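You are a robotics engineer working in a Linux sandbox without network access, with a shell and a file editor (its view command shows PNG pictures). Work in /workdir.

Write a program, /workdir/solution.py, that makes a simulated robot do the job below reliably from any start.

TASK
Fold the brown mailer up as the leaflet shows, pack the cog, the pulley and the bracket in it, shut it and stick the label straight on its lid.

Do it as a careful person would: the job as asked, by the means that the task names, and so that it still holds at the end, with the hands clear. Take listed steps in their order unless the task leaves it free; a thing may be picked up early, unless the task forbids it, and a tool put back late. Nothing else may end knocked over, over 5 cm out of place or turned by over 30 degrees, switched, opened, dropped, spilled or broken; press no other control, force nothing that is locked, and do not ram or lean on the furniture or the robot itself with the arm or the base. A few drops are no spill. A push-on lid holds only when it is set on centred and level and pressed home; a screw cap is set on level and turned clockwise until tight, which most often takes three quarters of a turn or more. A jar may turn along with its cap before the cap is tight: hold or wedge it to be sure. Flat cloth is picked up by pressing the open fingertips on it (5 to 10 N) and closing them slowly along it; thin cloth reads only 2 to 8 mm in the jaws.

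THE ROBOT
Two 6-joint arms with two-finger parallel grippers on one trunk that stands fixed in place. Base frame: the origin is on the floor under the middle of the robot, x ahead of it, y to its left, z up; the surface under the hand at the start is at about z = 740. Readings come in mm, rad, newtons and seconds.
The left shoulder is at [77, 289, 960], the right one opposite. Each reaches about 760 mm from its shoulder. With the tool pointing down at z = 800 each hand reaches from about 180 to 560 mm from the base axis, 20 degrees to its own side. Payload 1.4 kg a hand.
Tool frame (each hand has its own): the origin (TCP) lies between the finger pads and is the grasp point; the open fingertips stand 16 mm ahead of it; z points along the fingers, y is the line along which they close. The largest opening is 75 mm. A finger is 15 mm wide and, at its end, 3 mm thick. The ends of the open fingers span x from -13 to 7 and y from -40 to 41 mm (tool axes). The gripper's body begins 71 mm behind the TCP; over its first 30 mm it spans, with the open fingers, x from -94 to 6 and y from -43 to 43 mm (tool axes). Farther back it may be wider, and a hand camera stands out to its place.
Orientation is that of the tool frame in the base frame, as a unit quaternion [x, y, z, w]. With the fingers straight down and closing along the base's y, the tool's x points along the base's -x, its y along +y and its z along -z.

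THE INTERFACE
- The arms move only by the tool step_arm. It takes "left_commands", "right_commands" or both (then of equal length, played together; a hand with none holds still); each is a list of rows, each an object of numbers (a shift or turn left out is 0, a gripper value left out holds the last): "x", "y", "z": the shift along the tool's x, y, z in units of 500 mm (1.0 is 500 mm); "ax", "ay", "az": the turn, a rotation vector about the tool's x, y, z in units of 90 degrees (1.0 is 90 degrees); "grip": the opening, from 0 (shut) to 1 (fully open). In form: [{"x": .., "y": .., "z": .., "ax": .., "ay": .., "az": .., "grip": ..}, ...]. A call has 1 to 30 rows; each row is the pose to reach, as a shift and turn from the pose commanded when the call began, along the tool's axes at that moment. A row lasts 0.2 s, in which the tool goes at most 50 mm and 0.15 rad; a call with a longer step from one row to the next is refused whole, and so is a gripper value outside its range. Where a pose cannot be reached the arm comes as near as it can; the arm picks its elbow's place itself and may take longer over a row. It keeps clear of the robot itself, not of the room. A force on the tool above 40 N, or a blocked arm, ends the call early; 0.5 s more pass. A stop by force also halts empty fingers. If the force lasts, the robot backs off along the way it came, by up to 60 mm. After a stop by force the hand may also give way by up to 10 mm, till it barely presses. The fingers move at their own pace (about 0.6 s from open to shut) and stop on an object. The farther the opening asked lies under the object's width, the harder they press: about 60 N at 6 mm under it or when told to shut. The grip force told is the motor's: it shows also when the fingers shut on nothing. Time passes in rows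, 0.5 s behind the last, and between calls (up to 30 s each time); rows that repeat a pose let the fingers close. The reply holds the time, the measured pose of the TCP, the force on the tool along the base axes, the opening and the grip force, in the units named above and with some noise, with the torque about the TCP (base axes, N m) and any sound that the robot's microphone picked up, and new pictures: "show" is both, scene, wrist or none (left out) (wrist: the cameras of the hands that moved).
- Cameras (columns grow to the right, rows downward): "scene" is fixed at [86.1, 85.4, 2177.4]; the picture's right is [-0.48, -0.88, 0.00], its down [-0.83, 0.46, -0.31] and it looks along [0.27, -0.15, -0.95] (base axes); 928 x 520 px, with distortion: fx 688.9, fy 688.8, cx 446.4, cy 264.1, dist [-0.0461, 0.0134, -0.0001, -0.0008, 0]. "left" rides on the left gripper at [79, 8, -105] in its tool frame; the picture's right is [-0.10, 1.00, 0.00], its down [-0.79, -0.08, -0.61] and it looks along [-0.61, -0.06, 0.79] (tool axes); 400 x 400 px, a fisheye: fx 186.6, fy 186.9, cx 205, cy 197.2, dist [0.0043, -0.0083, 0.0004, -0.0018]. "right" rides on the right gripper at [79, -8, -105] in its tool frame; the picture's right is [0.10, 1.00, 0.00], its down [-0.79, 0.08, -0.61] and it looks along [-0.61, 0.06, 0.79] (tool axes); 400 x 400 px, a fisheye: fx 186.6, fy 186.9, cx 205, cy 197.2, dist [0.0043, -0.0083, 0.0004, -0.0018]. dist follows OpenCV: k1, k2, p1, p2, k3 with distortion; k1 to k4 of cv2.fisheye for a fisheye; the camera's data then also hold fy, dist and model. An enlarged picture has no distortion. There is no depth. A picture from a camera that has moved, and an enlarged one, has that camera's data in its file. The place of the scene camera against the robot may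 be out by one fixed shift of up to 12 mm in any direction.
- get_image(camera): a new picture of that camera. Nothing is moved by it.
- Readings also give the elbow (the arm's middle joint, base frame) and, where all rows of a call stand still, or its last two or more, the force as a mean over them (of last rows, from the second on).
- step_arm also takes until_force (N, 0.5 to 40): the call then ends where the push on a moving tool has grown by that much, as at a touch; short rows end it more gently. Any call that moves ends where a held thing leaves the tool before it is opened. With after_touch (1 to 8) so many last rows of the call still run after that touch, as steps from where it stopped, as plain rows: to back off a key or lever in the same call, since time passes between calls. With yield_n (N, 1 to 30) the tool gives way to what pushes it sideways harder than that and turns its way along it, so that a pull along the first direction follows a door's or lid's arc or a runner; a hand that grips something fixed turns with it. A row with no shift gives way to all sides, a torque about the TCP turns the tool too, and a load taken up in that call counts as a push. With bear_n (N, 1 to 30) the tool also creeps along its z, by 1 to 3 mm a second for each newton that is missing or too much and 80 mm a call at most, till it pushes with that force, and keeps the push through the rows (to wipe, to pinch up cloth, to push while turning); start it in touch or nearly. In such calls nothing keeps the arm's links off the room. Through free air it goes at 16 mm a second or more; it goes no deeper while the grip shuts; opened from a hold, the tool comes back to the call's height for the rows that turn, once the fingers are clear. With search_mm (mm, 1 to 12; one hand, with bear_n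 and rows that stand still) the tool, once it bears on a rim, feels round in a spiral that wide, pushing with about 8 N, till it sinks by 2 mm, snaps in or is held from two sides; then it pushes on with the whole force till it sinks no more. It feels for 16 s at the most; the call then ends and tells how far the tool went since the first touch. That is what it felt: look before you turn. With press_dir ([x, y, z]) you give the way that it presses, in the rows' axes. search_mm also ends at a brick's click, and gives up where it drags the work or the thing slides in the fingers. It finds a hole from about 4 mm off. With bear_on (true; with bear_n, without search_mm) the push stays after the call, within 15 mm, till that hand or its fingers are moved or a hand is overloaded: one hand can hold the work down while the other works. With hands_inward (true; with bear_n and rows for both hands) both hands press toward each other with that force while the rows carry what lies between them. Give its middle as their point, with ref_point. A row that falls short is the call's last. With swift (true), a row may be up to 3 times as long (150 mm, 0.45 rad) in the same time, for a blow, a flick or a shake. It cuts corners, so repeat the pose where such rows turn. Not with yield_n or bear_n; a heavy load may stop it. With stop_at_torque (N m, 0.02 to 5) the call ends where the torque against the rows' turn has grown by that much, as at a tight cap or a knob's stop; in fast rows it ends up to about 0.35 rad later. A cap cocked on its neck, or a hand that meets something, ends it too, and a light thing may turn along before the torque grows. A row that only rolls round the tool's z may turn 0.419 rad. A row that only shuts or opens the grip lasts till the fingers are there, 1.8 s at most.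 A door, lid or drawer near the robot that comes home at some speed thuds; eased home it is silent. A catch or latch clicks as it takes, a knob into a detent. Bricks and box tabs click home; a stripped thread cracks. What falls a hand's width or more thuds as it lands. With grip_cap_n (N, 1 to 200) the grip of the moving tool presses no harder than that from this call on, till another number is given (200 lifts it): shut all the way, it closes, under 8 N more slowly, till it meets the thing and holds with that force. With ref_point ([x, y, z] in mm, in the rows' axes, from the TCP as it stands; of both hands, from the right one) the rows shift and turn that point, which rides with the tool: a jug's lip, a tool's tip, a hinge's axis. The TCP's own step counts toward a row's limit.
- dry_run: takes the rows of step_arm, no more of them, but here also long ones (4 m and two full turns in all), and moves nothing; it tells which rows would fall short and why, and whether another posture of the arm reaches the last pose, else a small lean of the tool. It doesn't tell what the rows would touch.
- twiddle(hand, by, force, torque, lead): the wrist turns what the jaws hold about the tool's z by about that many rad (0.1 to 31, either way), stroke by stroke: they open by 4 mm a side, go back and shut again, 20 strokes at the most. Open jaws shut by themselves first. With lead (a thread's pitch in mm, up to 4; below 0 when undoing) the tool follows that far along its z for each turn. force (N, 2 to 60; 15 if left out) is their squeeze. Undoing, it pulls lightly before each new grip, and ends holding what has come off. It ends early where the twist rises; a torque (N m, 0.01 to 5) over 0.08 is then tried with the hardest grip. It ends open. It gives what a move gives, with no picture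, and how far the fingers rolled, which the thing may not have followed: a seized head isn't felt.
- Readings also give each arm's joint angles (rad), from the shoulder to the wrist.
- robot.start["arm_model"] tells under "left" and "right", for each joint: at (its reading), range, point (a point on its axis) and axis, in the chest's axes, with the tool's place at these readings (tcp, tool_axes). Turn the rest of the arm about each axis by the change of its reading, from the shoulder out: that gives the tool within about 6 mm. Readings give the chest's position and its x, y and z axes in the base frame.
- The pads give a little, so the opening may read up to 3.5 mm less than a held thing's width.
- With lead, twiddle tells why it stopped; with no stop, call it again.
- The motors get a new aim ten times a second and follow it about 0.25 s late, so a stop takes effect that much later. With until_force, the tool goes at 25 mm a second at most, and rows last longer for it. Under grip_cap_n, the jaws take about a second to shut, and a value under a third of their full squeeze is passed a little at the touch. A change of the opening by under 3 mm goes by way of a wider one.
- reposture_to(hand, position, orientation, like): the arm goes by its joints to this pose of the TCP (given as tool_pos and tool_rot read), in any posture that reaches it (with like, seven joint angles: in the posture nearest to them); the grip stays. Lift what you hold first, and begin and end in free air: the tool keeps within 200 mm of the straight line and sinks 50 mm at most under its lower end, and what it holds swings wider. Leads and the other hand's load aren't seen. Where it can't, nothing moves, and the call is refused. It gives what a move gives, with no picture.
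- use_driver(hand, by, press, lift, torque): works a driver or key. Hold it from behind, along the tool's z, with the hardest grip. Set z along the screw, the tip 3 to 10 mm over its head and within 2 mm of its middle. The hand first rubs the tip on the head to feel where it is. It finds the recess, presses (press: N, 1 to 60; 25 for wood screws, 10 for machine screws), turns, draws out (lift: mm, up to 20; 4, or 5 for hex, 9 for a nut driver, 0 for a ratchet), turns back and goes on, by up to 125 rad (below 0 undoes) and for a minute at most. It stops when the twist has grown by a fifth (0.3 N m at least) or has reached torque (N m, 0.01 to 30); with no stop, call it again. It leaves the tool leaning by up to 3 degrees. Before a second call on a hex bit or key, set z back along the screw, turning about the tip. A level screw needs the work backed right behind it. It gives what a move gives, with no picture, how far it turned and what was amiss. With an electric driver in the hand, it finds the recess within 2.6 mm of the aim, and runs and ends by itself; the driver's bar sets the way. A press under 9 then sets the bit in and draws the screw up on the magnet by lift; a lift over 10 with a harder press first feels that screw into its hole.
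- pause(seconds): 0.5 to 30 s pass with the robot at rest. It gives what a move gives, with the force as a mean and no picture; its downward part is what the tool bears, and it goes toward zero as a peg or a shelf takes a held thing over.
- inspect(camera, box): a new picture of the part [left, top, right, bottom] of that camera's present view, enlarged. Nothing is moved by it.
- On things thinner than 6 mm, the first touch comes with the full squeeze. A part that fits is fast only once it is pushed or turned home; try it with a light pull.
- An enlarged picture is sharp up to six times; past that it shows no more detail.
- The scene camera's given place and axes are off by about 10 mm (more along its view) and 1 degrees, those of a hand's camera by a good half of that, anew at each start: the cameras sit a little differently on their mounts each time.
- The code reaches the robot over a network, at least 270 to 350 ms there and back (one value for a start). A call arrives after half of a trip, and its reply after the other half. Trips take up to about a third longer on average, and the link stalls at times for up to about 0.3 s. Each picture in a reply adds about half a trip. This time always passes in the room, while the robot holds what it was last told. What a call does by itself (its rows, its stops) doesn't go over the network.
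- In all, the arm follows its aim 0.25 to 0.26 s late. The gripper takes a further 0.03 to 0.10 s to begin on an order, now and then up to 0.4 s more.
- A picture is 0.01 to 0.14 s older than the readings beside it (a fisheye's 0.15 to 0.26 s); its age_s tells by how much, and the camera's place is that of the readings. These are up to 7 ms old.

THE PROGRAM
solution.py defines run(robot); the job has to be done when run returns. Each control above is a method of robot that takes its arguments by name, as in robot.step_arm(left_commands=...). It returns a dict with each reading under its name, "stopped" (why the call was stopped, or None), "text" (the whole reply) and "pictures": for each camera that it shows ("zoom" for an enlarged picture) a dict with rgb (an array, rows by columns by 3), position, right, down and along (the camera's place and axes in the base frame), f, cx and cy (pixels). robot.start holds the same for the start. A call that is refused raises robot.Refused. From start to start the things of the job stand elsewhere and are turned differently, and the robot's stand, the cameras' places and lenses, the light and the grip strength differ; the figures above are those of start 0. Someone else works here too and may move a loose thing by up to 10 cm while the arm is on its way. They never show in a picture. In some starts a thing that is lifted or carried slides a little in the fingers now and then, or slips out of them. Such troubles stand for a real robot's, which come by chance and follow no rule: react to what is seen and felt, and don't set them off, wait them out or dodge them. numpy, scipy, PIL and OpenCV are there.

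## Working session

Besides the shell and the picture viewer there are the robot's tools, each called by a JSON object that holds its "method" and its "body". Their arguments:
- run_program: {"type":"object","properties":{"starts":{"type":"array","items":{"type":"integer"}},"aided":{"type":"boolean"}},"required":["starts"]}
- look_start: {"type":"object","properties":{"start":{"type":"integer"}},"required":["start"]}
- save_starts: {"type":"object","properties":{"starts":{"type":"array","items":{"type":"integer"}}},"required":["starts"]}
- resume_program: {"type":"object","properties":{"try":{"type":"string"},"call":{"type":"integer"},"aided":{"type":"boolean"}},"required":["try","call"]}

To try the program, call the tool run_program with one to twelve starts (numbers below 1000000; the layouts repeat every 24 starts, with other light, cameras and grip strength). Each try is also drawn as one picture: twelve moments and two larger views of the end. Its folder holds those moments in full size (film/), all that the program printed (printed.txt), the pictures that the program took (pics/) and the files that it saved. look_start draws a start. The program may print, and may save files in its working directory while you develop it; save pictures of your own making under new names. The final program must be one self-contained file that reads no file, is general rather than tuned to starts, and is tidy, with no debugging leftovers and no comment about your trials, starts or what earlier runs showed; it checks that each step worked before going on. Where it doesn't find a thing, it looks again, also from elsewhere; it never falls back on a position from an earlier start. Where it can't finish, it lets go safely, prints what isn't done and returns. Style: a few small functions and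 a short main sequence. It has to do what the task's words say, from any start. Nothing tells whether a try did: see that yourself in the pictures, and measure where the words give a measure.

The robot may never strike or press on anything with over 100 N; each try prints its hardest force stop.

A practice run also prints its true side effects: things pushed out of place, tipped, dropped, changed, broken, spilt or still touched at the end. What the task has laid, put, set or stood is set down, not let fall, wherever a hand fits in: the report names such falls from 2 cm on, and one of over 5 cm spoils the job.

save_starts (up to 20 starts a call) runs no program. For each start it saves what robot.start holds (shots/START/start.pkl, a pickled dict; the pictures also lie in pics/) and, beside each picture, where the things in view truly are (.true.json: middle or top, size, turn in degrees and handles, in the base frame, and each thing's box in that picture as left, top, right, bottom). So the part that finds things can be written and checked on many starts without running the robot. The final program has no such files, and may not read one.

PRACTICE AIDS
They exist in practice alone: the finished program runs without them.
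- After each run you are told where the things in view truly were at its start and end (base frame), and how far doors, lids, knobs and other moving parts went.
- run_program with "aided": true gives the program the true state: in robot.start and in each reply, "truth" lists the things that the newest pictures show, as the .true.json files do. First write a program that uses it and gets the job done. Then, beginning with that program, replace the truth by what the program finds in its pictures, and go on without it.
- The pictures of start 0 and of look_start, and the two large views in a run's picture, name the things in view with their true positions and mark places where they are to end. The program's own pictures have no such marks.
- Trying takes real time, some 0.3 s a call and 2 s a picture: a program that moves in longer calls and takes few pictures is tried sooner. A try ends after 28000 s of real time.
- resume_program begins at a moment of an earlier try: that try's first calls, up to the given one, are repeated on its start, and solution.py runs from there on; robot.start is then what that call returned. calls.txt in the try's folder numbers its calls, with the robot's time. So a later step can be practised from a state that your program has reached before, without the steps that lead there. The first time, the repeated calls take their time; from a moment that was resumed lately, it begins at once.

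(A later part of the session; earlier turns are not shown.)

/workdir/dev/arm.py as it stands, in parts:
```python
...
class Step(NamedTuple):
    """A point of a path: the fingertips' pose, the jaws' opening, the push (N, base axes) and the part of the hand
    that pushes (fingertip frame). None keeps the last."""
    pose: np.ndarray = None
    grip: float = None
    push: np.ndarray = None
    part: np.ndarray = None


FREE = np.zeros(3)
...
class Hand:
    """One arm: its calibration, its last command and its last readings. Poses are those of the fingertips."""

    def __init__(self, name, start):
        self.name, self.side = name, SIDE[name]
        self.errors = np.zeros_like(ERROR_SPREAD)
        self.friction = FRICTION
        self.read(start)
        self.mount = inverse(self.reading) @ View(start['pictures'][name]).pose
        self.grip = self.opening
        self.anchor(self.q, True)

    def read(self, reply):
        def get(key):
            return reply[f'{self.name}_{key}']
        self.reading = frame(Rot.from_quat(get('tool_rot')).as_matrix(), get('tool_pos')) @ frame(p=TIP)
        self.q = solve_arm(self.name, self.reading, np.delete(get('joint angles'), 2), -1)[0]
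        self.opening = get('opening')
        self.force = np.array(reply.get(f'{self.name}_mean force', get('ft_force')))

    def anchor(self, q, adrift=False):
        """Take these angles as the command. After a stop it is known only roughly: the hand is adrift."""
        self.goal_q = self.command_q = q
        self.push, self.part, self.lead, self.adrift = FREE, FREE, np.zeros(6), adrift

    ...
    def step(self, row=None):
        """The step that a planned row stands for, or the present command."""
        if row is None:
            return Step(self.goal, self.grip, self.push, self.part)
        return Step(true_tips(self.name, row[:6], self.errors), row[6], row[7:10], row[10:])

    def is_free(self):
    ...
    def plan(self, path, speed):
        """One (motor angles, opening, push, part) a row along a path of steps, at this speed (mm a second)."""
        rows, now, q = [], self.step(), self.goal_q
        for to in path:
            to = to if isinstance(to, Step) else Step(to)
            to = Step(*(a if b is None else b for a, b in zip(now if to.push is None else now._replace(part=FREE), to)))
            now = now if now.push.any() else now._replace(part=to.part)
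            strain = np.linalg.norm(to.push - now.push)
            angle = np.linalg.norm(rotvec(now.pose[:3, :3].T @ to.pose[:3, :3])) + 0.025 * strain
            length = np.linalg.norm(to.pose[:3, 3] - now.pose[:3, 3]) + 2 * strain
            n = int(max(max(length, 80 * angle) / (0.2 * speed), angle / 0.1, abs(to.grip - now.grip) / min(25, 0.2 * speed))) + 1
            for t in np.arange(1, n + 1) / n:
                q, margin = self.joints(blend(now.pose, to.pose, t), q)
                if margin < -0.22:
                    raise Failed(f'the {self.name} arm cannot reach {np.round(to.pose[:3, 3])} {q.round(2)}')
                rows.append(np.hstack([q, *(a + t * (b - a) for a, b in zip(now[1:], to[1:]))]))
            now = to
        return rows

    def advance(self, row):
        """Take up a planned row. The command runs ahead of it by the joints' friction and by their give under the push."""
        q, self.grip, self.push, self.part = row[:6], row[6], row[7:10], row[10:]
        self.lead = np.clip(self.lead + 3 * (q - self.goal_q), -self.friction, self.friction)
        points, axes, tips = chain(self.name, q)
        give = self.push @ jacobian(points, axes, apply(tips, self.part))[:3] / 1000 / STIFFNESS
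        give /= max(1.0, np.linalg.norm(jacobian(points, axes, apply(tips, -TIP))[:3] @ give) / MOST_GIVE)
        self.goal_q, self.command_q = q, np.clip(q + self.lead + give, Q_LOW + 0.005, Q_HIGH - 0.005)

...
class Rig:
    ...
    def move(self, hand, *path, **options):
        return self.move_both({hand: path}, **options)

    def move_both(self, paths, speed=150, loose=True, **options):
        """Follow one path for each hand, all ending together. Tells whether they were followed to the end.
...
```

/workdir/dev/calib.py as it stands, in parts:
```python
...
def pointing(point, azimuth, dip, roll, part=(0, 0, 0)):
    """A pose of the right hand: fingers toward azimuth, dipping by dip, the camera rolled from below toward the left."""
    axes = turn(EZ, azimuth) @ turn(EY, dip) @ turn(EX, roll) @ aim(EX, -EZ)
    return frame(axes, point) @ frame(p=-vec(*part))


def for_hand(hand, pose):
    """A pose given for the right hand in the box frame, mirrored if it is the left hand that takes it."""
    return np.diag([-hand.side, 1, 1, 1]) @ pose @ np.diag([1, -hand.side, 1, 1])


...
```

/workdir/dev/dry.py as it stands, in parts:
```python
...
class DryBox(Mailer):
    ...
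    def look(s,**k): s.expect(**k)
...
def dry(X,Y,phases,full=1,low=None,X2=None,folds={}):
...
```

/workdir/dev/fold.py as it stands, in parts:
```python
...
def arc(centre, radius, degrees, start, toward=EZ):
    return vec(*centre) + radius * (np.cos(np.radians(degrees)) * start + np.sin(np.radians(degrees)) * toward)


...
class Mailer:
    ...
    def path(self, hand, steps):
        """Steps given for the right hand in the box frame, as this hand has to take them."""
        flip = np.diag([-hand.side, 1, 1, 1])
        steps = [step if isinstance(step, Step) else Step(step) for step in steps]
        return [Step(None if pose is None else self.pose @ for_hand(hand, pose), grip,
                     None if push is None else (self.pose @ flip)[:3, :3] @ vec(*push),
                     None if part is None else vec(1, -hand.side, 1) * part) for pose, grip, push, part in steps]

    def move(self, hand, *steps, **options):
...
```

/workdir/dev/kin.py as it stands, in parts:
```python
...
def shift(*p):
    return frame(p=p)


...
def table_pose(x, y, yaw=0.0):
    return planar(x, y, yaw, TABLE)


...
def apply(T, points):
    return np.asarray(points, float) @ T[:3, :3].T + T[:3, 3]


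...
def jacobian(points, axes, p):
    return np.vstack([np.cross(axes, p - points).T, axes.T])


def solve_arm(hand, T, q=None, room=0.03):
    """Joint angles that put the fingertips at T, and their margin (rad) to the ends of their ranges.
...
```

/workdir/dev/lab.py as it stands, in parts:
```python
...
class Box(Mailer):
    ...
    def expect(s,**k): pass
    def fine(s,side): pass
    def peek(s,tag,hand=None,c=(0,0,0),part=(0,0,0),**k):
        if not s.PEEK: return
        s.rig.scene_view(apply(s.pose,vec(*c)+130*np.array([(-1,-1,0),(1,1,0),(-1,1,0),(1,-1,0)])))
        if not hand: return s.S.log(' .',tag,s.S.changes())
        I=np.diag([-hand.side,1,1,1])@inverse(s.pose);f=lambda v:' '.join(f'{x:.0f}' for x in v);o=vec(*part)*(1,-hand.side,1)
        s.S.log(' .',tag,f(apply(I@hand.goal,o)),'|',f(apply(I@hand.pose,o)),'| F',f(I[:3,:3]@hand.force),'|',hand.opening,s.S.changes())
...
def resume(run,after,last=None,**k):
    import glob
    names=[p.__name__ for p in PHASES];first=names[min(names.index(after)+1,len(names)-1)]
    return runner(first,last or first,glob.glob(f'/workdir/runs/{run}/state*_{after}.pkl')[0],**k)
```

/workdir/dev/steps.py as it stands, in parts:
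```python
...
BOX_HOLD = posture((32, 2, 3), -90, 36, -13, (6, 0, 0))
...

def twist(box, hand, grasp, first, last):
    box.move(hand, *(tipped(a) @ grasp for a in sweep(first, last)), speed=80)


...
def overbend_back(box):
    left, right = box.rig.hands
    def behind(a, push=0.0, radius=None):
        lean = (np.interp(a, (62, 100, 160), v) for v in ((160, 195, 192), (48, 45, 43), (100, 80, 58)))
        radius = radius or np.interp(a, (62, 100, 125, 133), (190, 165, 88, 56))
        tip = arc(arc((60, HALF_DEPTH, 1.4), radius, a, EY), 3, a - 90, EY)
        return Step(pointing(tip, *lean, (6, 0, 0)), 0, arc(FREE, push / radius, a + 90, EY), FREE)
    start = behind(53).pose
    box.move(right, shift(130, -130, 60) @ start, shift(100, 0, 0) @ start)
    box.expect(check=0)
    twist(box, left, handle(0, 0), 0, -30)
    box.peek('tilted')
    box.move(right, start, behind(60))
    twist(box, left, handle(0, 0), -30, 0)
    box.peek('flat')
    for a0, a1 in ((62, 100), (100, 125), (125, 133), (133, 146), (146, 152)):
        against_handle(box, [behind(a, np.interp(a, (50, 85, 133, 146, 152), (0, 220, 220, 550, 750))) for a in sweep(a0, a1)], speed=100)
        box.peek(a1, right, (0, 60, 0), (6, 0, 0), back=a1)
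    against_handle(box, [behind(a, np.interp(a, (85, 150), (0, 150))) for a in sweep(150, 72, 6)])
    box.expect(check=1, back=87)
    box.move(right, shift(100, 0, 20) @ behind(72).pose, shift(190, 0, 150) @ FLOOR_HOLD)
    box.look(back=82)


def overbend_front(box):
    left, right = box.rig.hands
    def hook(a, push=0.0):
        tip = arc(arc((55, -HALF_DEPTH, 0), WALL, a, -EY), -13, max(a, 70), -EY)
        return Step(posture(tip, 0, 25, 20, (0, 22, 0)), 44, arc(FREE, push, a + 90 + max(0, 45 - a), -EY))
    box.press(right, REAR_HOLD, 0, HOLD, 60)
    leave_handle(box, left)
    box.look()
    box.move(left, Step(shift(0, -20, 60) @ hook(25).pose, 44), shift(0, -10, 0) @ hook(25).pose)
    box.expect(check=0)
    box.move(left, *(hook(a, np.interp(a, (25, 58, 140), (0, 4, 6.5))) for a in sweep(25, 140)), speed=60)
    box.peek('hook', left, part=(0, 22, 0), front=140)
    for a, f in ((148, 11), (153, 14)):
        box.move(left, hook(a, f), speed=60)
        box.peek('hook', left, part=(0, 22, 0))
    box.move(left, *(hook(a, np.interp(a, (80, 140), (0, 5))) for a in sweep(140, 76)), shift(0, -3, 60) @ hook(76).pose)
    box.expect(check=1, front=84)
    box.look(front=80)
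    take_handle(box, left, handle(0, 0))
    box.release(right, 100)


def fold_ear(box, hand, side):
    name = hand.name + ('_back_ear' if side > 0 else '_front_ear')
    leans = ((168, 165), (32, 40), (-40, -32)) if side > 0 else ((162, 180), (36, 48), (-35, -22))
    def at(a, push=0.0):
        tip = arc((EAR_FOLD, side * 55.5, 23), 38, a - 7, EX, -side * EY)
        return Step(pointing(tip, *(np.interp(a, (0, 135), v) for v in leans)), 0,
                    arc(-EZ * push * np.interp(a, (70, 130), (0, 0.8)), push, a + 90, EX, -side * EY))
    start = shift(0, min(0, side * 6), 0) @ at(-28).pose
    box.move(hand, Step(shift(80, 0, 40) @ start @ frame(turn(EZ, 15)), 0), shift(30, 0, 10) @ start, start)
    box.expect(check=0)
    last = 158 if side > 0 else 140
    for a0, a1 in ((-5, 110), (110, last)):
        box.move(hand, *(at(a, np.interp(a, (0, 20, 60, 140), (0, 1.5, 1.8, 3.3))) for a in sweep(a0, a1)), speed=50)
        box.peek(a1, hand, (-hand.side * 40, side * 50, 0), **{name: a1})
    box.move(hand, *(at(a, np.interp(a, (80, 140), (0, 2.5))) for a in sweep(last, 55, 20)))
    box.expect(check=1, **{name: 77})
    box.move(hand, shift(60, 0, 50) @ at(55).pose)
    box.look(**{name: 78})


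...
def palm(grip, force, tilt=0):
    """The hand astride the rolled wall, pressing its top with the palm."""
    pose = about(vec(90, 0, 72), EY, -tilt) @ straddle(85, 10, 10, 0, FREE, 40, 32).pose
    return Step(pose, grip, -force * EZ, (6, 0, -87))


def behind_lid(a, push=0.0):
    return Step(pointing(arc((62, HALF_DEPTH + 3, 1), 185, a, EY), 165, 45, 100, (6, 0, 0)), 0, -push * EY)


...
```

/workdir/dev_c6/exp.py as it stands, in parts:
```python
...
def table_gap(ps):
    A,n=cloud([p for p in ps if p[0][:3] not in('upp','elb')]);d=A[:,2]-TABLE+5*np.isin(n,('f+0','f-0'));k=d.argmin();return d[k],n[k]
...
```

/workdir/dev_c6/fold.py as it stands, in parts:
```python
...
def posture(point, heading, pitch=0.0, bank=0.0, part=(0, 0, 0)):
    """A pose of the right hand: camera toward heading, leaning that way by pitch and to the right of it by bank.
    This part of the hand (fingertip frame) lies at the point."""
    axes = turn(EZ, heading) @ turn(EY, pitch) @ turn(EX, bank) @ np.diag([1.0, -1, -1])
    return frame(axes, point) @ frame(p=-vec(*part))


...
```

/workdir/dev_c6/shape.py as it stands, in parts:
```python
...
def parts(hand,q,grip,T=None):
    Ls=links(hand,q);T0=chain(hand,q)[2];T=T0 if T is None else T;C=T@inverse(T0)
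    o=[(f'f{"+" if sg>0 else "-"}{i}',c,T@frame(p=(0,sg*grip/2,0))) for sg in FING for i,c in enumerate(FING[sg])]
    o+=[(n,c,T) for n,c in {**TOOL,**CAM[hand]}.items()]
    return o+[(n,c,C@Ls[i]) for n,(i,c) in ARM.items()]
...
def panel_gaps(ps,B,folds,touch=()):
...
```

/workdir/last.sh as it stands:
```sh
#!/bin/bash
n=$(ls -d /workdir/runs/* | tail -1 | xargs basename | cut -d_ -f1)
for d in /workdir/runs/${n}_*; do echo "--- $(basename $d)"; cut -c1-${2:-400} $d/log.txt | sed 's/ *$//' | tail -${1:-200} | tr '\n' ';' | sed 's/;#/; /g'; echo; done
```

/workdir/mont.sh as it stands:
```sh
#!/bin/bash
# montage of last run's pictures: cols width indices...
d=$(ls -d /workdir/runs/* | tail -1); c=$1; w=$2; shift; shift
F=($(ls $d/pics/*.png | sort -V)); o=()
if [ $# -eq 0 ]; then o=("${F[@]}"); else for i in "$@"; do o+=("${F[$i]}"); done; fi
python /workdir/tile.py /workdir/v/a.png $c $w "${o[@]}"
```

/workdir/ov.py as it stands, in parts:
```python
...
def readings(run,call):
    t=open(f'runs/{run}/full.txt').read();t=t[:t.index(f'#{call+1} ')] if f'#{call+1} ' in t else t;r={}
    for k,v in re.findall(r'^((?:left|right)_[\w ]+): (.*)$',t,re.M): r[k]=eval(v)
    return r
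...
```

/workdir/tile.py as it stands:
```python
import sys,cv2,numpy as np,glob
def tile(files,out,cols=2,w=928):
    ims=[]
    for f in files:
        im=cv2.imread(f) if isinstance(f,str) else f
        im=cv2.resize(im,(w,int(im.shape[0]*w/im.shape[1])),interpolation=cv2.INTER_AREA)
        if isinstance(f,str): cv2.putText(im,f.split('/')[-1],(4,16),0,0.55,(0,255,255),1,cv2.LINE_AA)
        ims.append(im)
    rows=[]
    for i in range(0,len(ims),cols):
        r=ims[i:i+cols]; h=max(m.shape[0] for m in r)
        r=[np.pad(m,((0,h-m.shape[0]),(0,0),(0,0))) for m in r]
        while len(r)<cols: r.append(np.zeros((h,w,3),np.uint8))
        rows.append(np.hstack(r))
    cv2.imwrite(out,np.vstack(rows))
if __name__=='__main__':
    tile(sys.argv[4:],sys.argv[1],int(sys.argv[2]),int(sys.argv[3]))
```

```bash
cd /workdir; python - <<'E'
s=open('dev/steps.py').read()
s=s.replace("""        lean = (np.interp(a, (62, 100, 160), v) for v in ((160, 195, 192), (48, 45, 43), (100, 80, 58)))
        radius = radius or np.interp(a, (62, 100, 125, 133), (190, 165, 88, 56))
        tip = arc(arc((60, HALF_DEPTH, 1.4), radius, a, EY), 3, a - 90, EY)
""","""        x, *lean = (np.interp(a, (58, 100, 125, 160), v)
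                    for v in ((42, 50, 60, 60), (170, 187, 194, 192), (10, 40, 44, 43), (100, 82, 71, 58)))
        radius = np.interp(a, (62, 100, 125, 133), (186, 165, 88, 56))
        tip = arc(arc((x, HALF_DEPTH, 1.4), radius, a, EY), 3, a - 90, EY)
""").replace("def behind(a, push=0.0, radius=None):","def behind(a, push=0.0):")
s=s.replace("box.move(right, shift(130, -130, 60) @ start, shift(100, 0, 0) @ start)","box.move(right, shift(130, -130, 60) @ start, shift(115, 0, 0) @ start)")
s=s.replace("    box.look(front=80)\n","    box.look(front=80, left_front_ear=-15, right_front_ear=-15)\n")
s=s.replace("pointing(arc((62, HALF_DEPTH + 3, 1), 185, a, EY), 165, 45, 100, (6, 0, 0))","pointing(arc((52, HALF_DEPTH + 3, 1), 185, a, EY), 170, 25, 100, (6, 0, 0))")
s=s.replace("    start = shift(0, min(0, side * 6), 0) @ at(-28).pose\n","    start = shift(0, min(0, side * 6), 0) @ at(min(-28, box.folds[name.replace('_', ' ')] - 16)).pose\n")
open('dev/steps.py','w').write(s)
E
cat > t32.py <<'E'
import sys; sys.path.insert(0,'/workdir/dev')
from dry import *
from multiprocessing import Pool
P=sys.argv[1].split()
def f(a): return dry(a[0],a[1],P,2,folds={'back':32,'front':26,'left top':12,'left inner':34,'right top':12,'right inner':32})
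A=[(405,25),(420,100)]
for a,o in zip(A,Pool(2).map(f,A)): print(a,'; '.join(o))
E
time python t32.py "overbend right_side right_lock"
```

```text
(405, 25) overbend_front:143 arms 2 f-2 body; overbend_front:143 arms 0 f-3 body; overbend_front:145 arms 2 f-2 body; overbend:74 offset 125; fold_ear:160 card -1 r:body~right inner; hold_side:274 card -1 r:f-2~right wing
(420, 100) overbend_front:143 arms 2 f-2 body; overbend_front:143 arms 0 f-3 body; overbend_front:145 arms 2 f-2 body; fold_ear:160 card -1 r:body~right inner; lock_side:259 margin 0.03; hold_back:218 margin 0.03; leave_back:225 margin 0.03; hold_side:274 card -1 r:f-2~right wing
real	0m6.111s
user	0m11.528s
sys	0m0.088s
```

```bash
cd /workdir; cat > solution.py <<'E'
import sys; sys.path.insert(0,'/workdir/dev')
from lab import *
run=resume('079_start3','walls',last='left_lock')
E
```

```text
(no output)
```

{"method": "resume_program", "body": {"try": "079_start3", "call": 255, "aided": true}}

```text
start 3: the program ran to its end; ended at 746 s after 125 calls; force stops 0; side effects: post box right side is still touched; post box right inner is still touched; post box left side is still touched; picture: runs/081_start3/film.png
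truly, at the start (base frame, mm): brown mailer middle [515.0, 59.0, 741.0], turned 132.0 degrees; cog middle [479.0, 294.0, 748.0], turned 91.0 degrees; brown mailer inside top [512.0, 56.0, 743.0], turned 132.0 degrees; pulley middle [322.0, 489.0, 748.0], turned 100.0 degrees; bracket middle [592.0, 302.0, 748.0], turned 154.0 degrees; label middle [358.0, -309.0, 815.0], turned -75.0 degrees; brown mailer right lid wing middle [318.0, 24.0, 741.0], turned to 0.0 degrees (shut 90.0, open 0.0); brown mailer tuck flap middle [330.0, -109.0, 741.0], turned to -0.0 degrees (shut 90.0, open 0.0); brown mailer lid middle [390.0, -55.0, 741.0], turned to -0.0 degrees (shut 90.0, open 0.0); brown mailer right inner wall middle [380.0, 208.0, 741.0], turned to -0.0 degrees (shut 90.0, open 0.0); brown mailer right back ear middle [377.0, 86.0, 741.0], turned to 0.0 degrees (shut 90.0, open 0.0); brown mailer right wall top middle [404.0, 181.0, 741.0], turned to -0.0 degrees (shut 90.0, open 0.0); brown mailer back wall middle [452.0, 1.0, 741.0], turned to -0.0 degrees (shut 90.0, open 0.0); brown mailer right outer wall middle [429.0, 153.0, 741.0], turned to -0.0 degrees (shut 90.0, open 0.0); brown mailer left lid wing middle [462.0, -134.0, 741.0], turned to 0.0 degrees (shut 90.0, open 0.0); brown mailer right front ear middle [501.0, 199.0, 741.0], turned to -0.0 degrees (shut 90.0, open 0.0)
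truly, at the end (base frame, mm): brown mailer middle [163.0, -496.0, 942.0], turned -79.0 degrees; cog middle [470.0, 451.0, 748.0], turned 111.0 degrees; brown mailer inside top [166.0, -496.0, 940.0], turned -79.0 degrees; pulley middle [322.0, 489.0, 748.0], turned 100.0 degrees; bracket middle [628.0, 356.0, 748.0], turned -110.0 degrees; label middle [358.0, -309.0, 815.0], turned -75.0 degrees; brown mailer right outer wall middle [205.0, -570.0, 993.0], turned to 89.0 degrees (shut 90.0, open 0.0); brown mailer right inner wall middle [208.0, -550.0, 992.0], turned to 109.2 degrees (shut 90.0, open 0.0); brown mailer right wall top middle [232.0, -556.0, 1013.0], turned to 45.3 degrees (shut 90.0, open 0.0); brown mailer right front ear middle [184.0, -560.0, 1020.0], turned to 89.2 degrees (shut 90.0, open 0.0); brown mailer right back ear middle [234.0, -573.0, 962.0], turned to 89.0 degrees (shut 90.0, open 0.0); brown mailer front wall middle [152.0, -475.0, 1004.0], turned to 79.3 degrees (shut 90.0, open 0.0); brown mailer right lid wing middle [316.0, -568.0, 982.0], turned to 0.7 degrees (shut 90.0, open 0.0); brown mailer back wall middle [227.0, -495.0, 911.0], turned to 69.1 degrees (shut 90.0, open 0.0); brown mailer lid middle [298.0, -469.0, 945.0], turned to 17.8 degrees (shut 90.0, open 0.0); brown mailer tuck flap middle [361.0, -442.0, 986.0], turned to 1.3 degrees (shut 90.0, open 0.0)
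truly, parts that move: brown mailer right lid wing turns from 90 (shut) to 0 (open) degrees: 0 at the start, 0 to 0.9 on the way, 0.7 at the end; brown mailer tuck flap turns from 90 (shut) to 0 (open) degrees: -0 at the start, -0 to 2.6 on the way, 1.3 at the end; brown mailer lid turns from 90 (shut) to 0 (open) degrees: -0 at the start, -0 to 43.1 on the way, 17.8 at the end; brown mailer right inner wall turns from 90 (shut) to 0 (open) degrees: -0 at the start, -0 to 126.1 on the way, 109.2 at the end; brown mailer right back ear turns from 90 (shut) to 0 (open) degrees: 0 at the start, -17.4 to 143.8 on the way, 89 at the end; brown mailer right wall top turns from 90 (shut) to 0 (open) degrees: -0 at the start, -0 to 62.1 on the way, 45.3 at the end; brown mailer back wall turns from 90 (shut) to 0 (open) degrees: -0 at the start, -0 to 145.3 on the way, 69.1 at the end; brown mailer right outer wall turns from 90 (shut) to 0 (open) degrees: -0 at the start, -0.1 to 90.5 on the way, 89 at the end
```

```bash
cd /workdir; ./last.sh; ./mont.sh 5 280
```

```text
--- 081_start3
#259 overbend_front LI=33 Z=0 back=31 tilt=0; 265 overbend_front LFE=-24 RFE=-24 front=82; 280 overbend_back LBE=-7 LFE=-18 LI=38 LT=12 RBE=-7 RFE=-19 back=145 lid=1; 283 overbend LI=33; 286 overbend back=80; 286 == overbend 123s; 292 fold_ear RBE=74 RT=13 Y=92 back=71; 298 fold_ear LT=11 RFE=76 front=71  !front+11; 303 square_walls back=80; 307 square_walls front=83  !front-10 (220 0.1); 312 raise_side RFE=86 RI=26 RO=76 back=75 front=78  (149 0); 315 == right_side 230s; 319 lock_side RBE=90 RFE=90 RI=120 RO=90 RT=45 X=419 Y=90 back=71 front=76  !RI-30 !RT+45; 331 lock_side RT=56 X=425 Z=2 front=78 lid=12 tuck=2 yaw=-85  !RI-30 !RT+34; 334 right_lock RT=59 X=400 Y=81 Z=18 tilt=19 ERR (-1.2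 18 1.9) !RI-31 !RT+31 (33 0.1); 334 == right_lock 300s; 340 fold_ear LBE=-5 LO=4 X=386 Y=78 back=70 yaw=-81 ERR (4.7 15 -0.8) !RI-30 !RT+31 !LBE+35; 346 fold_ear LFE=3 LO=1 X=409 yaw=-87 ERR (1.4 7.6 0.3) !RI-30 !RT+30 !LFE+75 !LT-13 !back-7; 349 the right forearm leant on something, up to 12 N; 350 the right forearm leant on something, up to 11 N; 351 square_walls RT=60 X=390 Y=81 lid=19 yaw=-82 ERR (4.1 8.4 -0.3) !RI-30 !RT+30 !lid-14; 355 square_walls X=405 Y=78 yaw=-86 ERR (2.7 5.9 0.2) !RI-30 !RT+30 !back-7 !LFE+74 !lid-10 (81 0); 360 raise_side LO=4 LT=77 X=399 Y=76 tilt=16 yaw=-84 ERR (0.4 4.4 0.8) !RI-30 !RT+30 !back-9 !LFE+74 (86 0); 363 == left_side 434s; 380 == left_lock 505s;
```

```bash
cd /workdir; ./mont.sh 4 380 4 5 6 7 8 9 10 11; grep -h -A40 "make_side\|fold_ear\|raised" runs/06[0-9]_start14/log.txt | head -0; for r in runs/05[4-9]_start14 runs/06[0-3]_start14; do echo $r $(grep -E "raised|over |closed" $r/log.txt | cut -c1-130 | tr '\n' ';'); done
```

```text
runs/054_start14 #555 raised 86 -10 122 | 94 -10 119 | F 4.8 -1.1 -0.6 | RFE=87 RI=18 RO=79 back=74;#564 over 52 10 52 | 52 7 51 | F -0.6 -0.0 1.1 | RBE=89 RFE=89 RI=100 RO=89 RT=24 back=71 front=82;
runs/055_start14 #552 raised 86 -10 122 | 94 -10 118 | F 3.0 -1.4 -1.5 | RFE=88 RI=18 RO=80 back=80;#561 over 52 10 52 | 53 7 49 | F 2.8 -1.9 1.8 | RBE=89 RFE=89 RI=102 RO=88 RT=24 back=78;
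runs/056_start14
runs/057_start14
runs/058_start14 #553 raised 91 -10 119 | 103 -10 118 | F 3.1 -1.8 -1.2 | RI=13 RO=77 RT=5 back=80;#568 over 95 -10 58 | 94 -10 59 | F 0.4 -1.3 0.2 | RO=10;
runs/059_start14
runs/060_start14
runs/061_start14
runs/062_start14 #628 raised 86 -10 122 | 138 -20 104 | F 7.9 -1.0 -5.7 | LFE=62 LI=48 LO=20 LT=41 RI=89 RT=91 X=421 Y=5 Z=12 tilt=7;#637 over 52 10 52 | 61 -2 38 | F 0.4 -1.0 1.1 | LBE=-13 LFE=75 LI=113 LO=4 X=423 Y=-3 Z=0 yaw=-86;#639 closed 85 15 30 | 96 6 26 | F 1.4 -2.2 5.5 | LFE=76 LI=124 LO=0 LT=36;
runs/063_start14 #632 raised 86 -10 122 | 97 -12 121 | F 3.3 -0.6 -1.1 | LI=19 LO=77 LT=8;#641 over 52 10 52 | 52 8 48 | F 1.4 -1.5 1.5 | LBE=89 LI=106 LO=85 LT=23 LW=0 yaw=-87;#643 closed 85 15 30 | 82 15 34 | F -1.5 -1.2 2.8 | LFE=90 LI=126 LO=90 LT=49;
```

View /workdir/v/a.png

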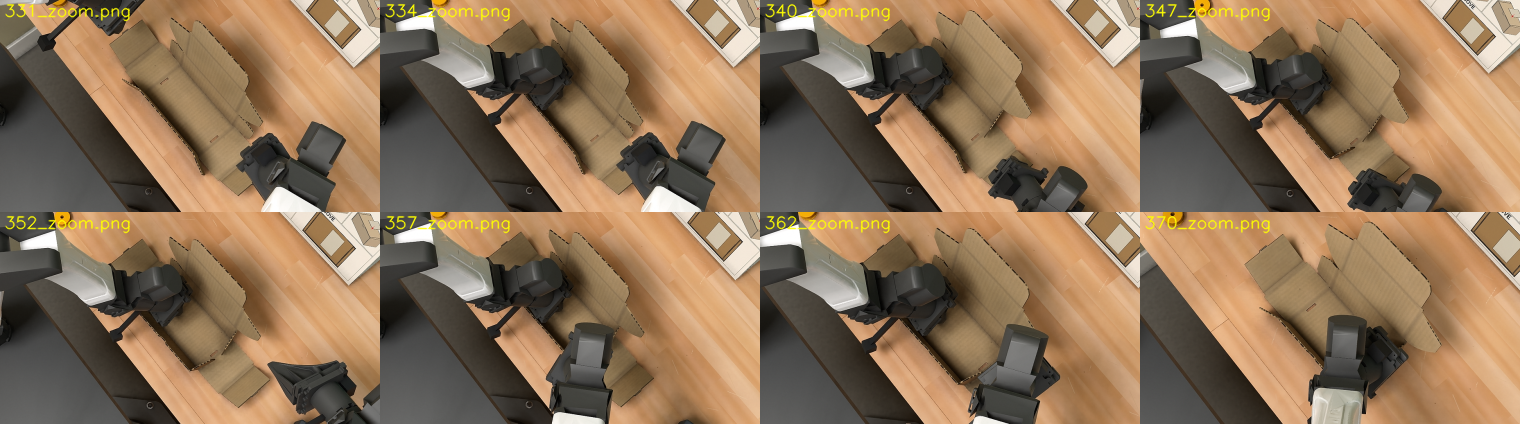

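```bash
cd /workdir; for r in $(grep -l click runs/0[56]*/log.txt | tail -3); do echo $r; cut -c1-120 $r | tr '\n' ';' | cut -c1-1800; echo; done; cat > solution.py <<'E'
import sys; sys.path.insert(0,'/workdir/dev')
from lab import *
run=resume('081_start3','right_side',peek=('right_lock',))
E
python - <<'E'
s=open('/workdir/dev/lab.py').read()
s=s.replace("""    def fine(s,side): pass""","""    def fine(s,side): pass""")
E
```

```text
runs/062_start14/log.txt
#580 look RBE=89 RFE=89 RI=113 RO=90 RT=55 X=404 Z=2 back=79;#583 back 62 48 186 | 62 46 176 | F 0.2 1.2 -0.4 | back=91 lid=3;#585 ((22, 13, 3), (12, 13)) 90 32 10 | 92 13 7 | F 0.0 -4.4 18.3 | RI=107 RT=70 back=89 tuck=2 yaw=-88;#585     89.8 69.6 107.1 83.5 89.3 [0.0, 12.6];#586 heard: click;#587 ((6, 20), (12, 20)) 90 32 10 | 93 13 3 | F -0.3 -4.8 21.4 | RI=90 RT=90;#587     89.6 90.4 89.6 83.5 89.2 [0.0, 11.5];#590 look RI=91 RT=89 X=411 Y=5 lid=1 yaw=-84;#593 look RI=93 X=421;#597 all ;#597 stored;#600 110 81 18 23 | 79 13 18 | F 0.4 -1.3 0.2 | LBE=-11 Y=-4 Z=0;#602 158 57 37 23 | 65 39 13 | F 2.2 0.0 0.5 | X=423;#605 look ;#608 110 81 -18 23 | 93 -38 8 | F 4.0 -1.5 0.5 | LFE=100;#610 140 64 -28 23 | 88 -46 6 | F 8.0 2.1 3.7 | LFE=107 X=421 Y=-7;#613 look LFE=58;#613 stored;#617 back 62 48 186 | 64 54 175 | F 0.8 3.0 -1.4 | RT=88 Y=-3;#619 look ;#622 front 70 -53 56 | 75 -60 51 | F 1.0 -2.7 0.5 | X=423 front=88;#624 look ;#624 stored;#628 raised 86 -10 122 | 138 -20 104 | F 7.9 -1.0 -5.7 | LFE=62 LI=48 LO=20 LT=41 RI=89 RT=91 X=421 Y=5 Z=12 tilt=7;#630 look LI=33 RI=94 RT=86 Y=1 Z=2 front=83 tilt=1;#634 all ;#637 over 52 10 52 | 61 -2 38 | F 0.4 -1.0 1.1 | LBE=-13 LFE=75 LI=113 LO=4 X=423 Y=-3 Z=0 yaw=-86;#639 closed 85 15 30 | 96 6 26 | F 1.4 -2.2 5.5 | LFE=76 LI=124 LO=0 LT=36;#643 all ;#643 stored;

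runs/063_start14/log.txt
#581 look RBE=89 RFE=90 RI=114 RO=90 RT=54 X=404 Z=3 back=78;#584 back 62 48 186 | 62 47 185 | F -0.6 2.3 -0.2 | RI=112 Z=1 back=90 lid=3;#585 STOP row 10 (right hand): the held thing left the tool;#588 ((22, 13, 3), (12, 13)) 90 32 10 | 93 15 6 | F 1.1 -5.9 20.6 | RI=108 RT=70 lid=2 tuck=2 yaw=-88;#588     89.8 70.2 108.1 83.4 89.5 [0.0, 11.8];#589 heard: click;#590 ((6, 20), (12, 20)) 90 32 10 | 93 16 3 | F 0.3 -4.7 24.9 | RI=88 RT=91 X=406;#590     89.6 91.0 88.4 83.5 89.3 [0.0, 12.0];#594 look RI=90 RT=90 X=412 yaw=-85;#597 look RI=91 X=422 lid=1;#601 all ;#601 stored;#604 110 81 18 23 | 78 19 24 | F 2.2 -1.6 2.1 | LBE=113 Y=5;#606 158 57 37 23 | 63 41 17 | F 1.0 -2.3 -0.2 | LBE=149 LW=-2 X=427 Y=2 back=89;#609 look LBE=79;#612 110 81 -18 23 | 81 -26 19 | F 2.7 -0.2 1.0 | LFE=116;#614 140 64 -28 23 | 67 -39 17 | F 1.2 3.1 1.4 | LFE=172 X=425;#617 look LFE=92;#617 stored;#621 back 62 48 186 | 62 54 184 | F -1.0 4.0 0.2 | lid=2;#623 look ;#626 front 70 -53 56 | 71 -56 54 | F 1.0 -2.4 1.5 | X=427 front=90;#628 look ;#628 stored;#632 raised 86 -10 122 | 97 -12 121 | F 3.3 -0.6 -1.1 | LI=19 LO=77 LT=8;#634 look LI=29 LT=10;#638 all ;#641 over 52 10 52 | 52 8 48 | F 1.4 -1.5 1.5 | LBE=89 LI=106 LO=85 LT=23 LW=0 yaw=-87;#643 closed 85 15 30 | 82 15 34 | F -1.5 -1.2 2.8 | LFE=90 LI=126 LO=90 LT=49;#647 all LI=122 LT=56;#647 stored;

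runs/064_start14/log.txt
#649 STOP row 9 (left hand): the held thing left the tool;#651 ((22, 13, 3), (12, 13)) 90 32 10 | 88 31 9 | F -1.3 -1.8 13.3 | LBE=90 LFE=90 LI=108 LO=90 LT=70 X=430;#651     89.8 69.6 108.1 90.0 87.3 [12.0, 8.8];#653 ((6, 20), (12, 20)) 90 32 10 | 90 29 8 | F -2.0 -1.4 20.4 | ;#653     89.8 70.2 108.4 90.0 87.3 [11.8, 8.8];#654 heard: click;#655 ((6, 27), (12, 27)) 90 32 10 | 93 26 2 | F -1.5 -1.9 26.2 | LI=89 LT=91;#655     89.5 90.8 88.6 90.0 87.3 [11.8, 8.8];#663 look LW=-0 RT=87 X=428 Y=4 front=89 lid=-2 tuck=1;#667 all ;#667 stored;
```

{"method": "resume_program", "body": {"try": "081_start3", "call": 315, "aided": true}}

```text
start 3: the program ran to its end; ended at 631 s after 27 calls; force stops 0; side effects: post box right side is still touched; post box right inner is still touched; picture: runs/082_start3/film.png
truly, at the start (base frame, mm): brown mailer middle [515.0, 59.0, 741.0], turned 132.0 degrees; cog middle [479.0, 294.0, 748.0], turned 91.0 degrees; brown mailer inside top [512.0, 56.0, 743.0], turned 132.0 degrees; pulley middle [322.0, 489.0, 748.0], turned 100.0 degrees; bracket middle [592.0, 302.0, 748.0], turned 154.0 degrees; label middle [358.0, -309.0, 815.0], turned -75.0 degrees; brown mailer right lid wing middle [318.0, 24.0, 741.0], turned to 0.0 degrees (shut 90.0, open 0.0); brown mailer tuck flap middle [330.0, -109.0, 741.0], turned to -0.0 degrees (shut 90.0, open 0.0); brown mailer lid middle [390.0, -55.0, 741.0], turned to -0.0 degrees (shut 90.0, open 0.0); brown mailer right inner wall middle [380.0, 208.0, 741.0], turned to -0.0 degrees (shut 90.0, open 0.0); brown mailer right back ear middle [377.0, 86.0, 741.0], turned to 0.0 degrees (shut 90.0, open 0.0); brown mailer right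 wall top middle [404.0, 181.0, 741.0], turned to -0.0 degrees (shut 90.0, open 0.0); brown mailer back wall middle [452.0, 1.0, 741.0], turned to -0.0 degrees (shut 90.0, open 0.0); brown mailer right outer wall middle [429.0, 153.0, 741.0], turned to -0.0 degrees (shut 90.0, open 0.0); brown mailer left lid wing middle [462.0, -134.0, 741.0], turned to 0.0 degrees (shut 90.0, open 0.0); brown mailer right front ear middle [501.0, 199.0, 741.0], turned to -0.0 degrees (shut 90.0, open 0.0)
truly, at the end (base frame, mm): brown mailer middle [397.0, 79.0, 758.0], turned -84.0 degrees; cog middle [470.0, 451.0, 748.0], turned 111.0 degrees; brown mailer inside top [401.0, 79.0, 758.0], turned -84.0 degrees; pulley middle [322.0, 489.0, 748.0], turned 100.0 degrees; bracket middle [628.0, 356.0, 748.0], turned -110.0 degrees; label middle [358.0, -309.0, 815.0], turned -75.0 degrees; brown mailer right outer wall middle [417.0, -12.0, 792.0], turned to 90.3 degrees (shut 90.0, open 0.0); brown mailer right inner wall middle [418.0, -6.0, 796.0], turned to 120.8 degrees (shut 90.0, open 0.0); brown mailer right back ear middle [457.0, -5.0, 783.0], turned to 89.9 degrees (shut 90.0, open 0.0); brown mailer right wall top middle [427.0, -8.0, 826.0], turned to 58.8 degrees (shut 90.0, open 0.0); brown mailer right front ear middle [384.0, -13.0, 804.0], turned to 89.9 degrees (shut 90.0, open 0.0); brown mailer back wall middle [466.0, 87.0, 770.0], turned to 70.1 degrees (shut 90.0, open 0.0); brown mailer front wall middle [352.0, 74.0, 807.0], turned to 78.8 degrees (shut 90.0, open 0.0); brown mailer right lid wing middle [519.0, -14.0, 843.0], turned to 0.8 degrees (shut 90.0, open 0.0); brown mailer lid middle [508.0, 92.0, 842.0], turned to 11.9 degrees (shut 90.0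, open 0.0); brown mailer left lid wing middle [496.0, 198.0, 840.0], turned to 0.3 degrees (shut 90.0, open 0.0)
truly, parts that move: brown mailer right lid wing turns from 90 (shut) to 0 (open) degrees: 0 at the start, 0 to 0.9 on the way, 0.8 at the end; brown mailer tuck flap turns from 90 (shut) to 0 (open) degrees: -0 at the start, -0 to 2.2 on the way, 2.2 at the end; brown mailer lid turns from 90 (shut) to 0 (open) degrees: -0 at the start, -0 to 26.6 on the way, 11.9 at the end; brown mailer right inner wall turns from 90 (shut) to 0 (open) degrees: -0 at the start, -0 to 126.1 on the way, 120.8 at the end; brown mailer right back ear turns from 90 (shut) to 0 (open) degrees: 0 at the start, -17.4 to 143.8 on the way, 89.9 at the end; brown mailer right wall top turns from 90 (shut) to 0 (open) degrees: -0 at the start, -0 to 59 on the way, 58.8 at the end; brown mailer back wall turns from 90 (shut) to 0 (open) degrees: -0 at the start, -0 to 145.3 on the way, 70.1 at the end; brown mailer right outer wall turns from 90 (shut) to 0 (open) degrees: -0 at the start, -0.1 to 90.5 on the way, 90.3 at the end
```

```bash
cd /workdir; ./last.sh; ./mont.sh 4 380
```

```text
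--- 082_start3
#319 lock_side RI=120 RT=46 X=419 Y=89  !RI-30 !RT+44; 322  . back 52 48 186 | 52 52 184 | F 2 5 -2 | 0.0 RT=50 X=412 Y=92 Z=3 lid=25 tuck=2 yaw=-83; 324  . ((22, 13, 3), (12, 13)) 90 32 10 | 84 13 7 | F -2 -3 16 | 12.4 RI=122 RT=54 X=410 yaw=-81; 326  . ((6, 20), (12, 20)) 90 32 10 | 85 11 5 | F -2 -3 21 | 12.8; 328  . ((6, 24), (10, 24)) 90 32 10 | 86 12 5 | F -1 -4 24 | 10.4 RT=57; 330  . ((6, 27), (12, 27)) 90 32 10 | 86 12 5 | F -0 -4 23 | 12.4 RI=120 back=71; 332  . ((6, 27), (10, 27)) 90 32 10 | 87 12 4 | F -0 -4 23 | 9.2 RT=58; 334  . ((6, 27), (12, 27)) 90 32 10 | 86 12 5 | F -1 -4 24 | 12.2; 336  . ((6, 27), (12, 27)) 90 32 10 | 87 13 4 | F -1 -3 23 | 12.2 RI=119 lid=27; 339 lock_side RT=57 X=424 Y=89 front=79 lid=12 yaw=-84  !RI-30 !RT+33; 342 right_lock RI=121 RT=59 X=397 Y=79 Z=17 tilt=17 ERR (0.6 13 1.1) !RI-31 !RT+31 !lid-8 (85 0); 342 == right_lock 80s;
```

View /workdir/v/a.png

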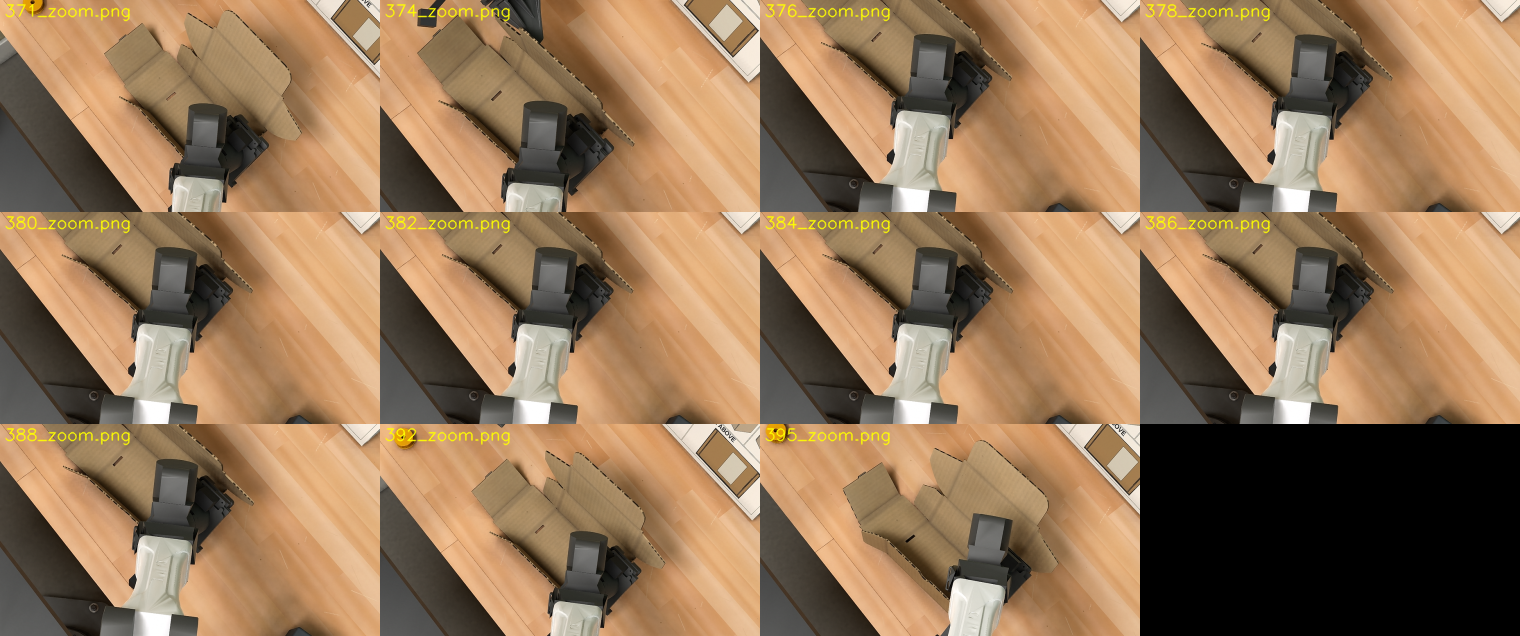

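```bash
cd /workdir; cat > t34.py <<'E'
import sys; sys.path.insert(0,'/workdir/dev')
from dry import *
from multiprocessing import Pool
def pose(a,x,r,lean):
    tip = arc(arc((x, HALF_DEPTH, 1.4), r, a, EY), 3, a - 90, EY)
    return pointing(tip, *lean, (6, 0, 0))
def ev(o):
    a,x,r,lean=o;T=pose(a,x,r,lean);ms=[]
    for X,Y in ((405,-10),(430,-10),(405,-100),(430,-100)):
        B=table_pose(X,Y,-90);q,m=solve_arm('right',B@T);ms.append(m)
        if m<-.03: return None
    ps=parts('right',q,0,B@T)
    g=min(panel_gaps([p for p in ps if p[0][:3] not in('f+0','f-0','f+1','f-1')],B,{'back':a,'front':80,'right top':12,'right inner':34})+[table_gap(ps)])
    g1=min(panel_gaps([p for p in ps if p[0][:3] in('f+1','f-1')],B,{'back':a})+[(99,'')])
    return o,np.round(ms,2),round(g[0]),g[1],round(g1[0])
for a in (68,91):
    R=[r for r in Pool(2).map(ev,[(a,x,55,(az,d,r)) for x in (60,85) for az in (185,195,205) for d in (10,20,30,40) for r in (30,50,70,90,110)]) if r]
    for r in sorted(R,key=lambda r:-r[2])[:10]: print(*r)
E
python t34.py
```

```text
(68, 85, 55, (185, 20, 110)) [ 0.31  0.31  0.03 -0.02] 1 f+2~right wing 0
(68, 60, 55, (185, 10, 50)) [ 0.14  0.14 -0.   -0.02] -1 body~right wing -1
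(68, 60, 55, (185, 20, 30)) [0.32 0.32 0.33 0.24] -1 f+3~right wing -1
(68, 60, 55, (185, 20, 50)) [0.32 0.32 0.3  0.15] -1 body~right wing -1
(68, 60, 55, (185, 20, 70)) [0.32 0.32 0.25 0.05] -1 f+2~right wing -1
(68, 60, 55, (185, 20, 90)) [0.32 0.32 0.22 0.02] -1 body~right wing -1
(68, 60, 55, (185, 20, 110)) [0.32 0.31 0.21 0.01] -1 f+2~right wing -1
(68, 60, 55, (185, 30, 30)) [0.5  0.5  0.49 0.43] -1 f-3~right wing -1
(68, 60, 55, (185, 30, 50)) [0.5  0.5  0.49 0.36] -1 f-2~right wing -1
(68, 60, 55, (185, 30, 70)) [0.5  0.49 0.44 0.3 ] -1 motor~right wing -1
(91, 85, 55, (195, 40, 110)) [0.44 0.26 0.19 0.02] 12 f-2~right wing 4
(91, 60, 55, (195, 30, 90)) [ 0.42  0.09  0.07 -0.02] 11 f+2~right wing 5
(91, 60, 55, (195, 40, 110)) [0.49 0.26 0.26 0.07] 10 f-2~right wing 4
(91, 60, 55, (195, 30, 110)) [ 0.42  0.08  0.06 -0.02] 9 f-2~right back ear 5
(91, 60, 55, (195, 40, 90)) [0.49 0.24 0.26 0.08] 9 f+2~right wing 5
(91, 85, 55, (185, 30, 110)) [0.49 0.49 0.39 0.26] 9 f+2~right wing 1
(91, 85, 55, (195, 40, 90)) [0.43 0.25 0.19 0.02] 9 f+2~right wing 5
(91, 60, 55, (185, 10, 90)) [ 0.14  0.14  0.01 -0.02] 6 f-2~right back ear 3
(91, 60, 55, (185, 20, 90)) [0.32 0.32 0.32 0.18] 6 f+2~right wing 3
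(91, 85, 55, (185, 20, 90)) [0.31 0.31 0.16 0.02] 6 f+2~right wing 3
```

```bash
cd /workdir; python - <<'E'
s=open('dev/arm.py').read()
s=s.replace('''    """A point of a path: the fingertips' pose, the jaws' opening, the push (N, base axes) and the part of the hand
    that pushes (fingertip frame). None keeps the last."""''','''    """A point of a path: the fingertips' pose, the jaws' opening, the push (N, base axes), the part of the hand
    that pushes (fingertip frame) and a twist that goes with the push (N mm). None keeps the last."""''')
s=s.replace("    part: np.ndarray = None\n","    part: np.ndarray = None\n    twist: np.ndarray = None\n")
s=s.replace("self.push, self.part, self.lead, self.adrift = FREE, FREE, np.zeros(6), adrift","self.push = self.part = self.twist = FREE\n        self.lead, self.adrift = np.zeros(6), adrift")
s=s.replace("return Step(self.goal, self.grip, self.push, self.part)","return Step(self.goal, self.grip, self.push, self.part, self.twist)")
s=s.replace("row[6], row[7:10], row[10:])\n","row[6], *row[7:].reshape(3, 3))\n")
s=s.replace("now._replace(part=FREE), to","now._replace(part=FREE, twist=FREE), to")
s=s.replace("q, self.grip, self.push, self.part = row[:6], row[6], row[7:10], row[10:]","q, self.grip, (self.push, self.part, self.twist) = row[:6], row[6], row[7:].reshape(3, 3)")
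s=s.replace("give = self.push @ jacobian(points, axes, apply(tips, self.part))[:3] / 1000","give = np.r_[self.push, self.twist] @ jacobian(points, axes, apply(tips, self.part)) / 1000")
s=s.replace('''    """One arm: its calibration, its last command and its last readings. Poses are those of the fingertips."""
''','''    """One arm: its calibration, its last command and its last readings. Poses are those of the fingertips."""
    twist = FREE  #D
''')
s=s.replace("(motor angles, opening, push, part)","(motor angles, opening, push, part, twist)")
open('dev/arm.py','w').write(s)
s=open('dev/fold.py').read()
s=s.replace("""        flip = np.diag([-hand.side, 1, 1, 1])
        steps = [step if isinstance(step, Step) else Step(step) for step in steps]
        return [Step(None if pose is None else self.pose @ for_hand(hand, pose), grip,
                     None if push is None else (self.pose @ flip)[:3, :3] @ vec(*push),
                     None if part is None else vec(1, -hand.side, 1) * part) for pose, grip, push, part in steps]
""","""        axes = self.pose[:3, :3] * (-hand.side, 1, 1)
        maps = (lambda pose: self.pose @ for_hand(hand, pose), float, lambda push: axes @ push,
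                lambda part: vec(1, -hand.side, 1) * part, lambda twist: -hand.side * axes @ twist)
        steps = [step if isinstance(step, Step) else Step(step) for step in steps]
        return [Step(*(None if value is None else to_hand(value) for to_hand, value in zip(maps, step))) for step in steps]
""")
open('dev/fold.py','w').write(s)
s=open('dev/steps.py').read()
s=s.replace("def twist(box","def tip_over(box").replace("twist(box,","tip_over(box,")
open('dev/steps.py','w').write(s)
E
cat > solution.py <<'E'
import sys; sys.path.insert(0,'/workdir/dev')
from lab import *
def behind_back(a,push=0.0):
    return Step(pointing(arc(arc((50, HALF_DEPTH, 1.4), 82, a, EY),2,a-90,EY), 184, 22, np.interp(a,(60,90),(112,98)), (6, 0, 0)), 0, -push * EY)
def front(a,push=0.0):
    return Step(posture(arc((22, -53, 1), 55, a, -EY), -75, 22, -30, (-6, 0, 0)), 0, push * EY)
def x(box,job):
    helper,hand=box.rig.hands
    box.move(helper, Step(push=FREE), shift(25, 0, 20) @ BOX_HOLD)
    box.move(helper, shift(40, -10, 90) @ BOX_HOLD)
    box.move(hand, palm(13, 0), palm(13, 6), palm(22, 6), speed=40)
    box.look()
    box.move(helper, shift(50, 0, 70) @ front(50).pose, front(50))
    box.move(helper,front(75,.5),speed=40)
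    for f in (2,4,6):
        box.move_both({helper:[front(88,f)],hand:[Step(push=(0,-f,-6),part=(6,0,-87),twist=(0,0,110*f))]},speed=40);box.peek(f,helper,(0,-50,0),(-6,0,0))
    box.move_both({helper:[front(80)],hand:[Step(push=(0,0,-6),part=(6,0,-87))]},speed=40)
    box.move(helper, front(60), shift(50, 0, 90) @ front(55).pose)
    box.look()
    s=behind_back(55).pose
    box.move(helper, shift(150, -130, 90) @ s, shift(115, 0, 10) @ s, s)
    box.move(helper,behind_back(70,.5),speed=40)
    for f,g,p in ((2,22,6),(4,22,6),(4,22,2),(4,27,2),(4,32,2),(6,32,2)):
        box.move_both({helper:[behind_back(88,f)],hand:[Step(None,g,(0,f,-p),(6,0,-87),(0,0,-140*f))]},speed=40);box.peek((f,g,p),helper,(0,50,0),(6,0,0))
    box.peek('front',hand,(0,-90,0),(6,0,0))
run=resume('081_start3','right_side',peek=('x',),extra=x)
E
```

```text
(no output)
```

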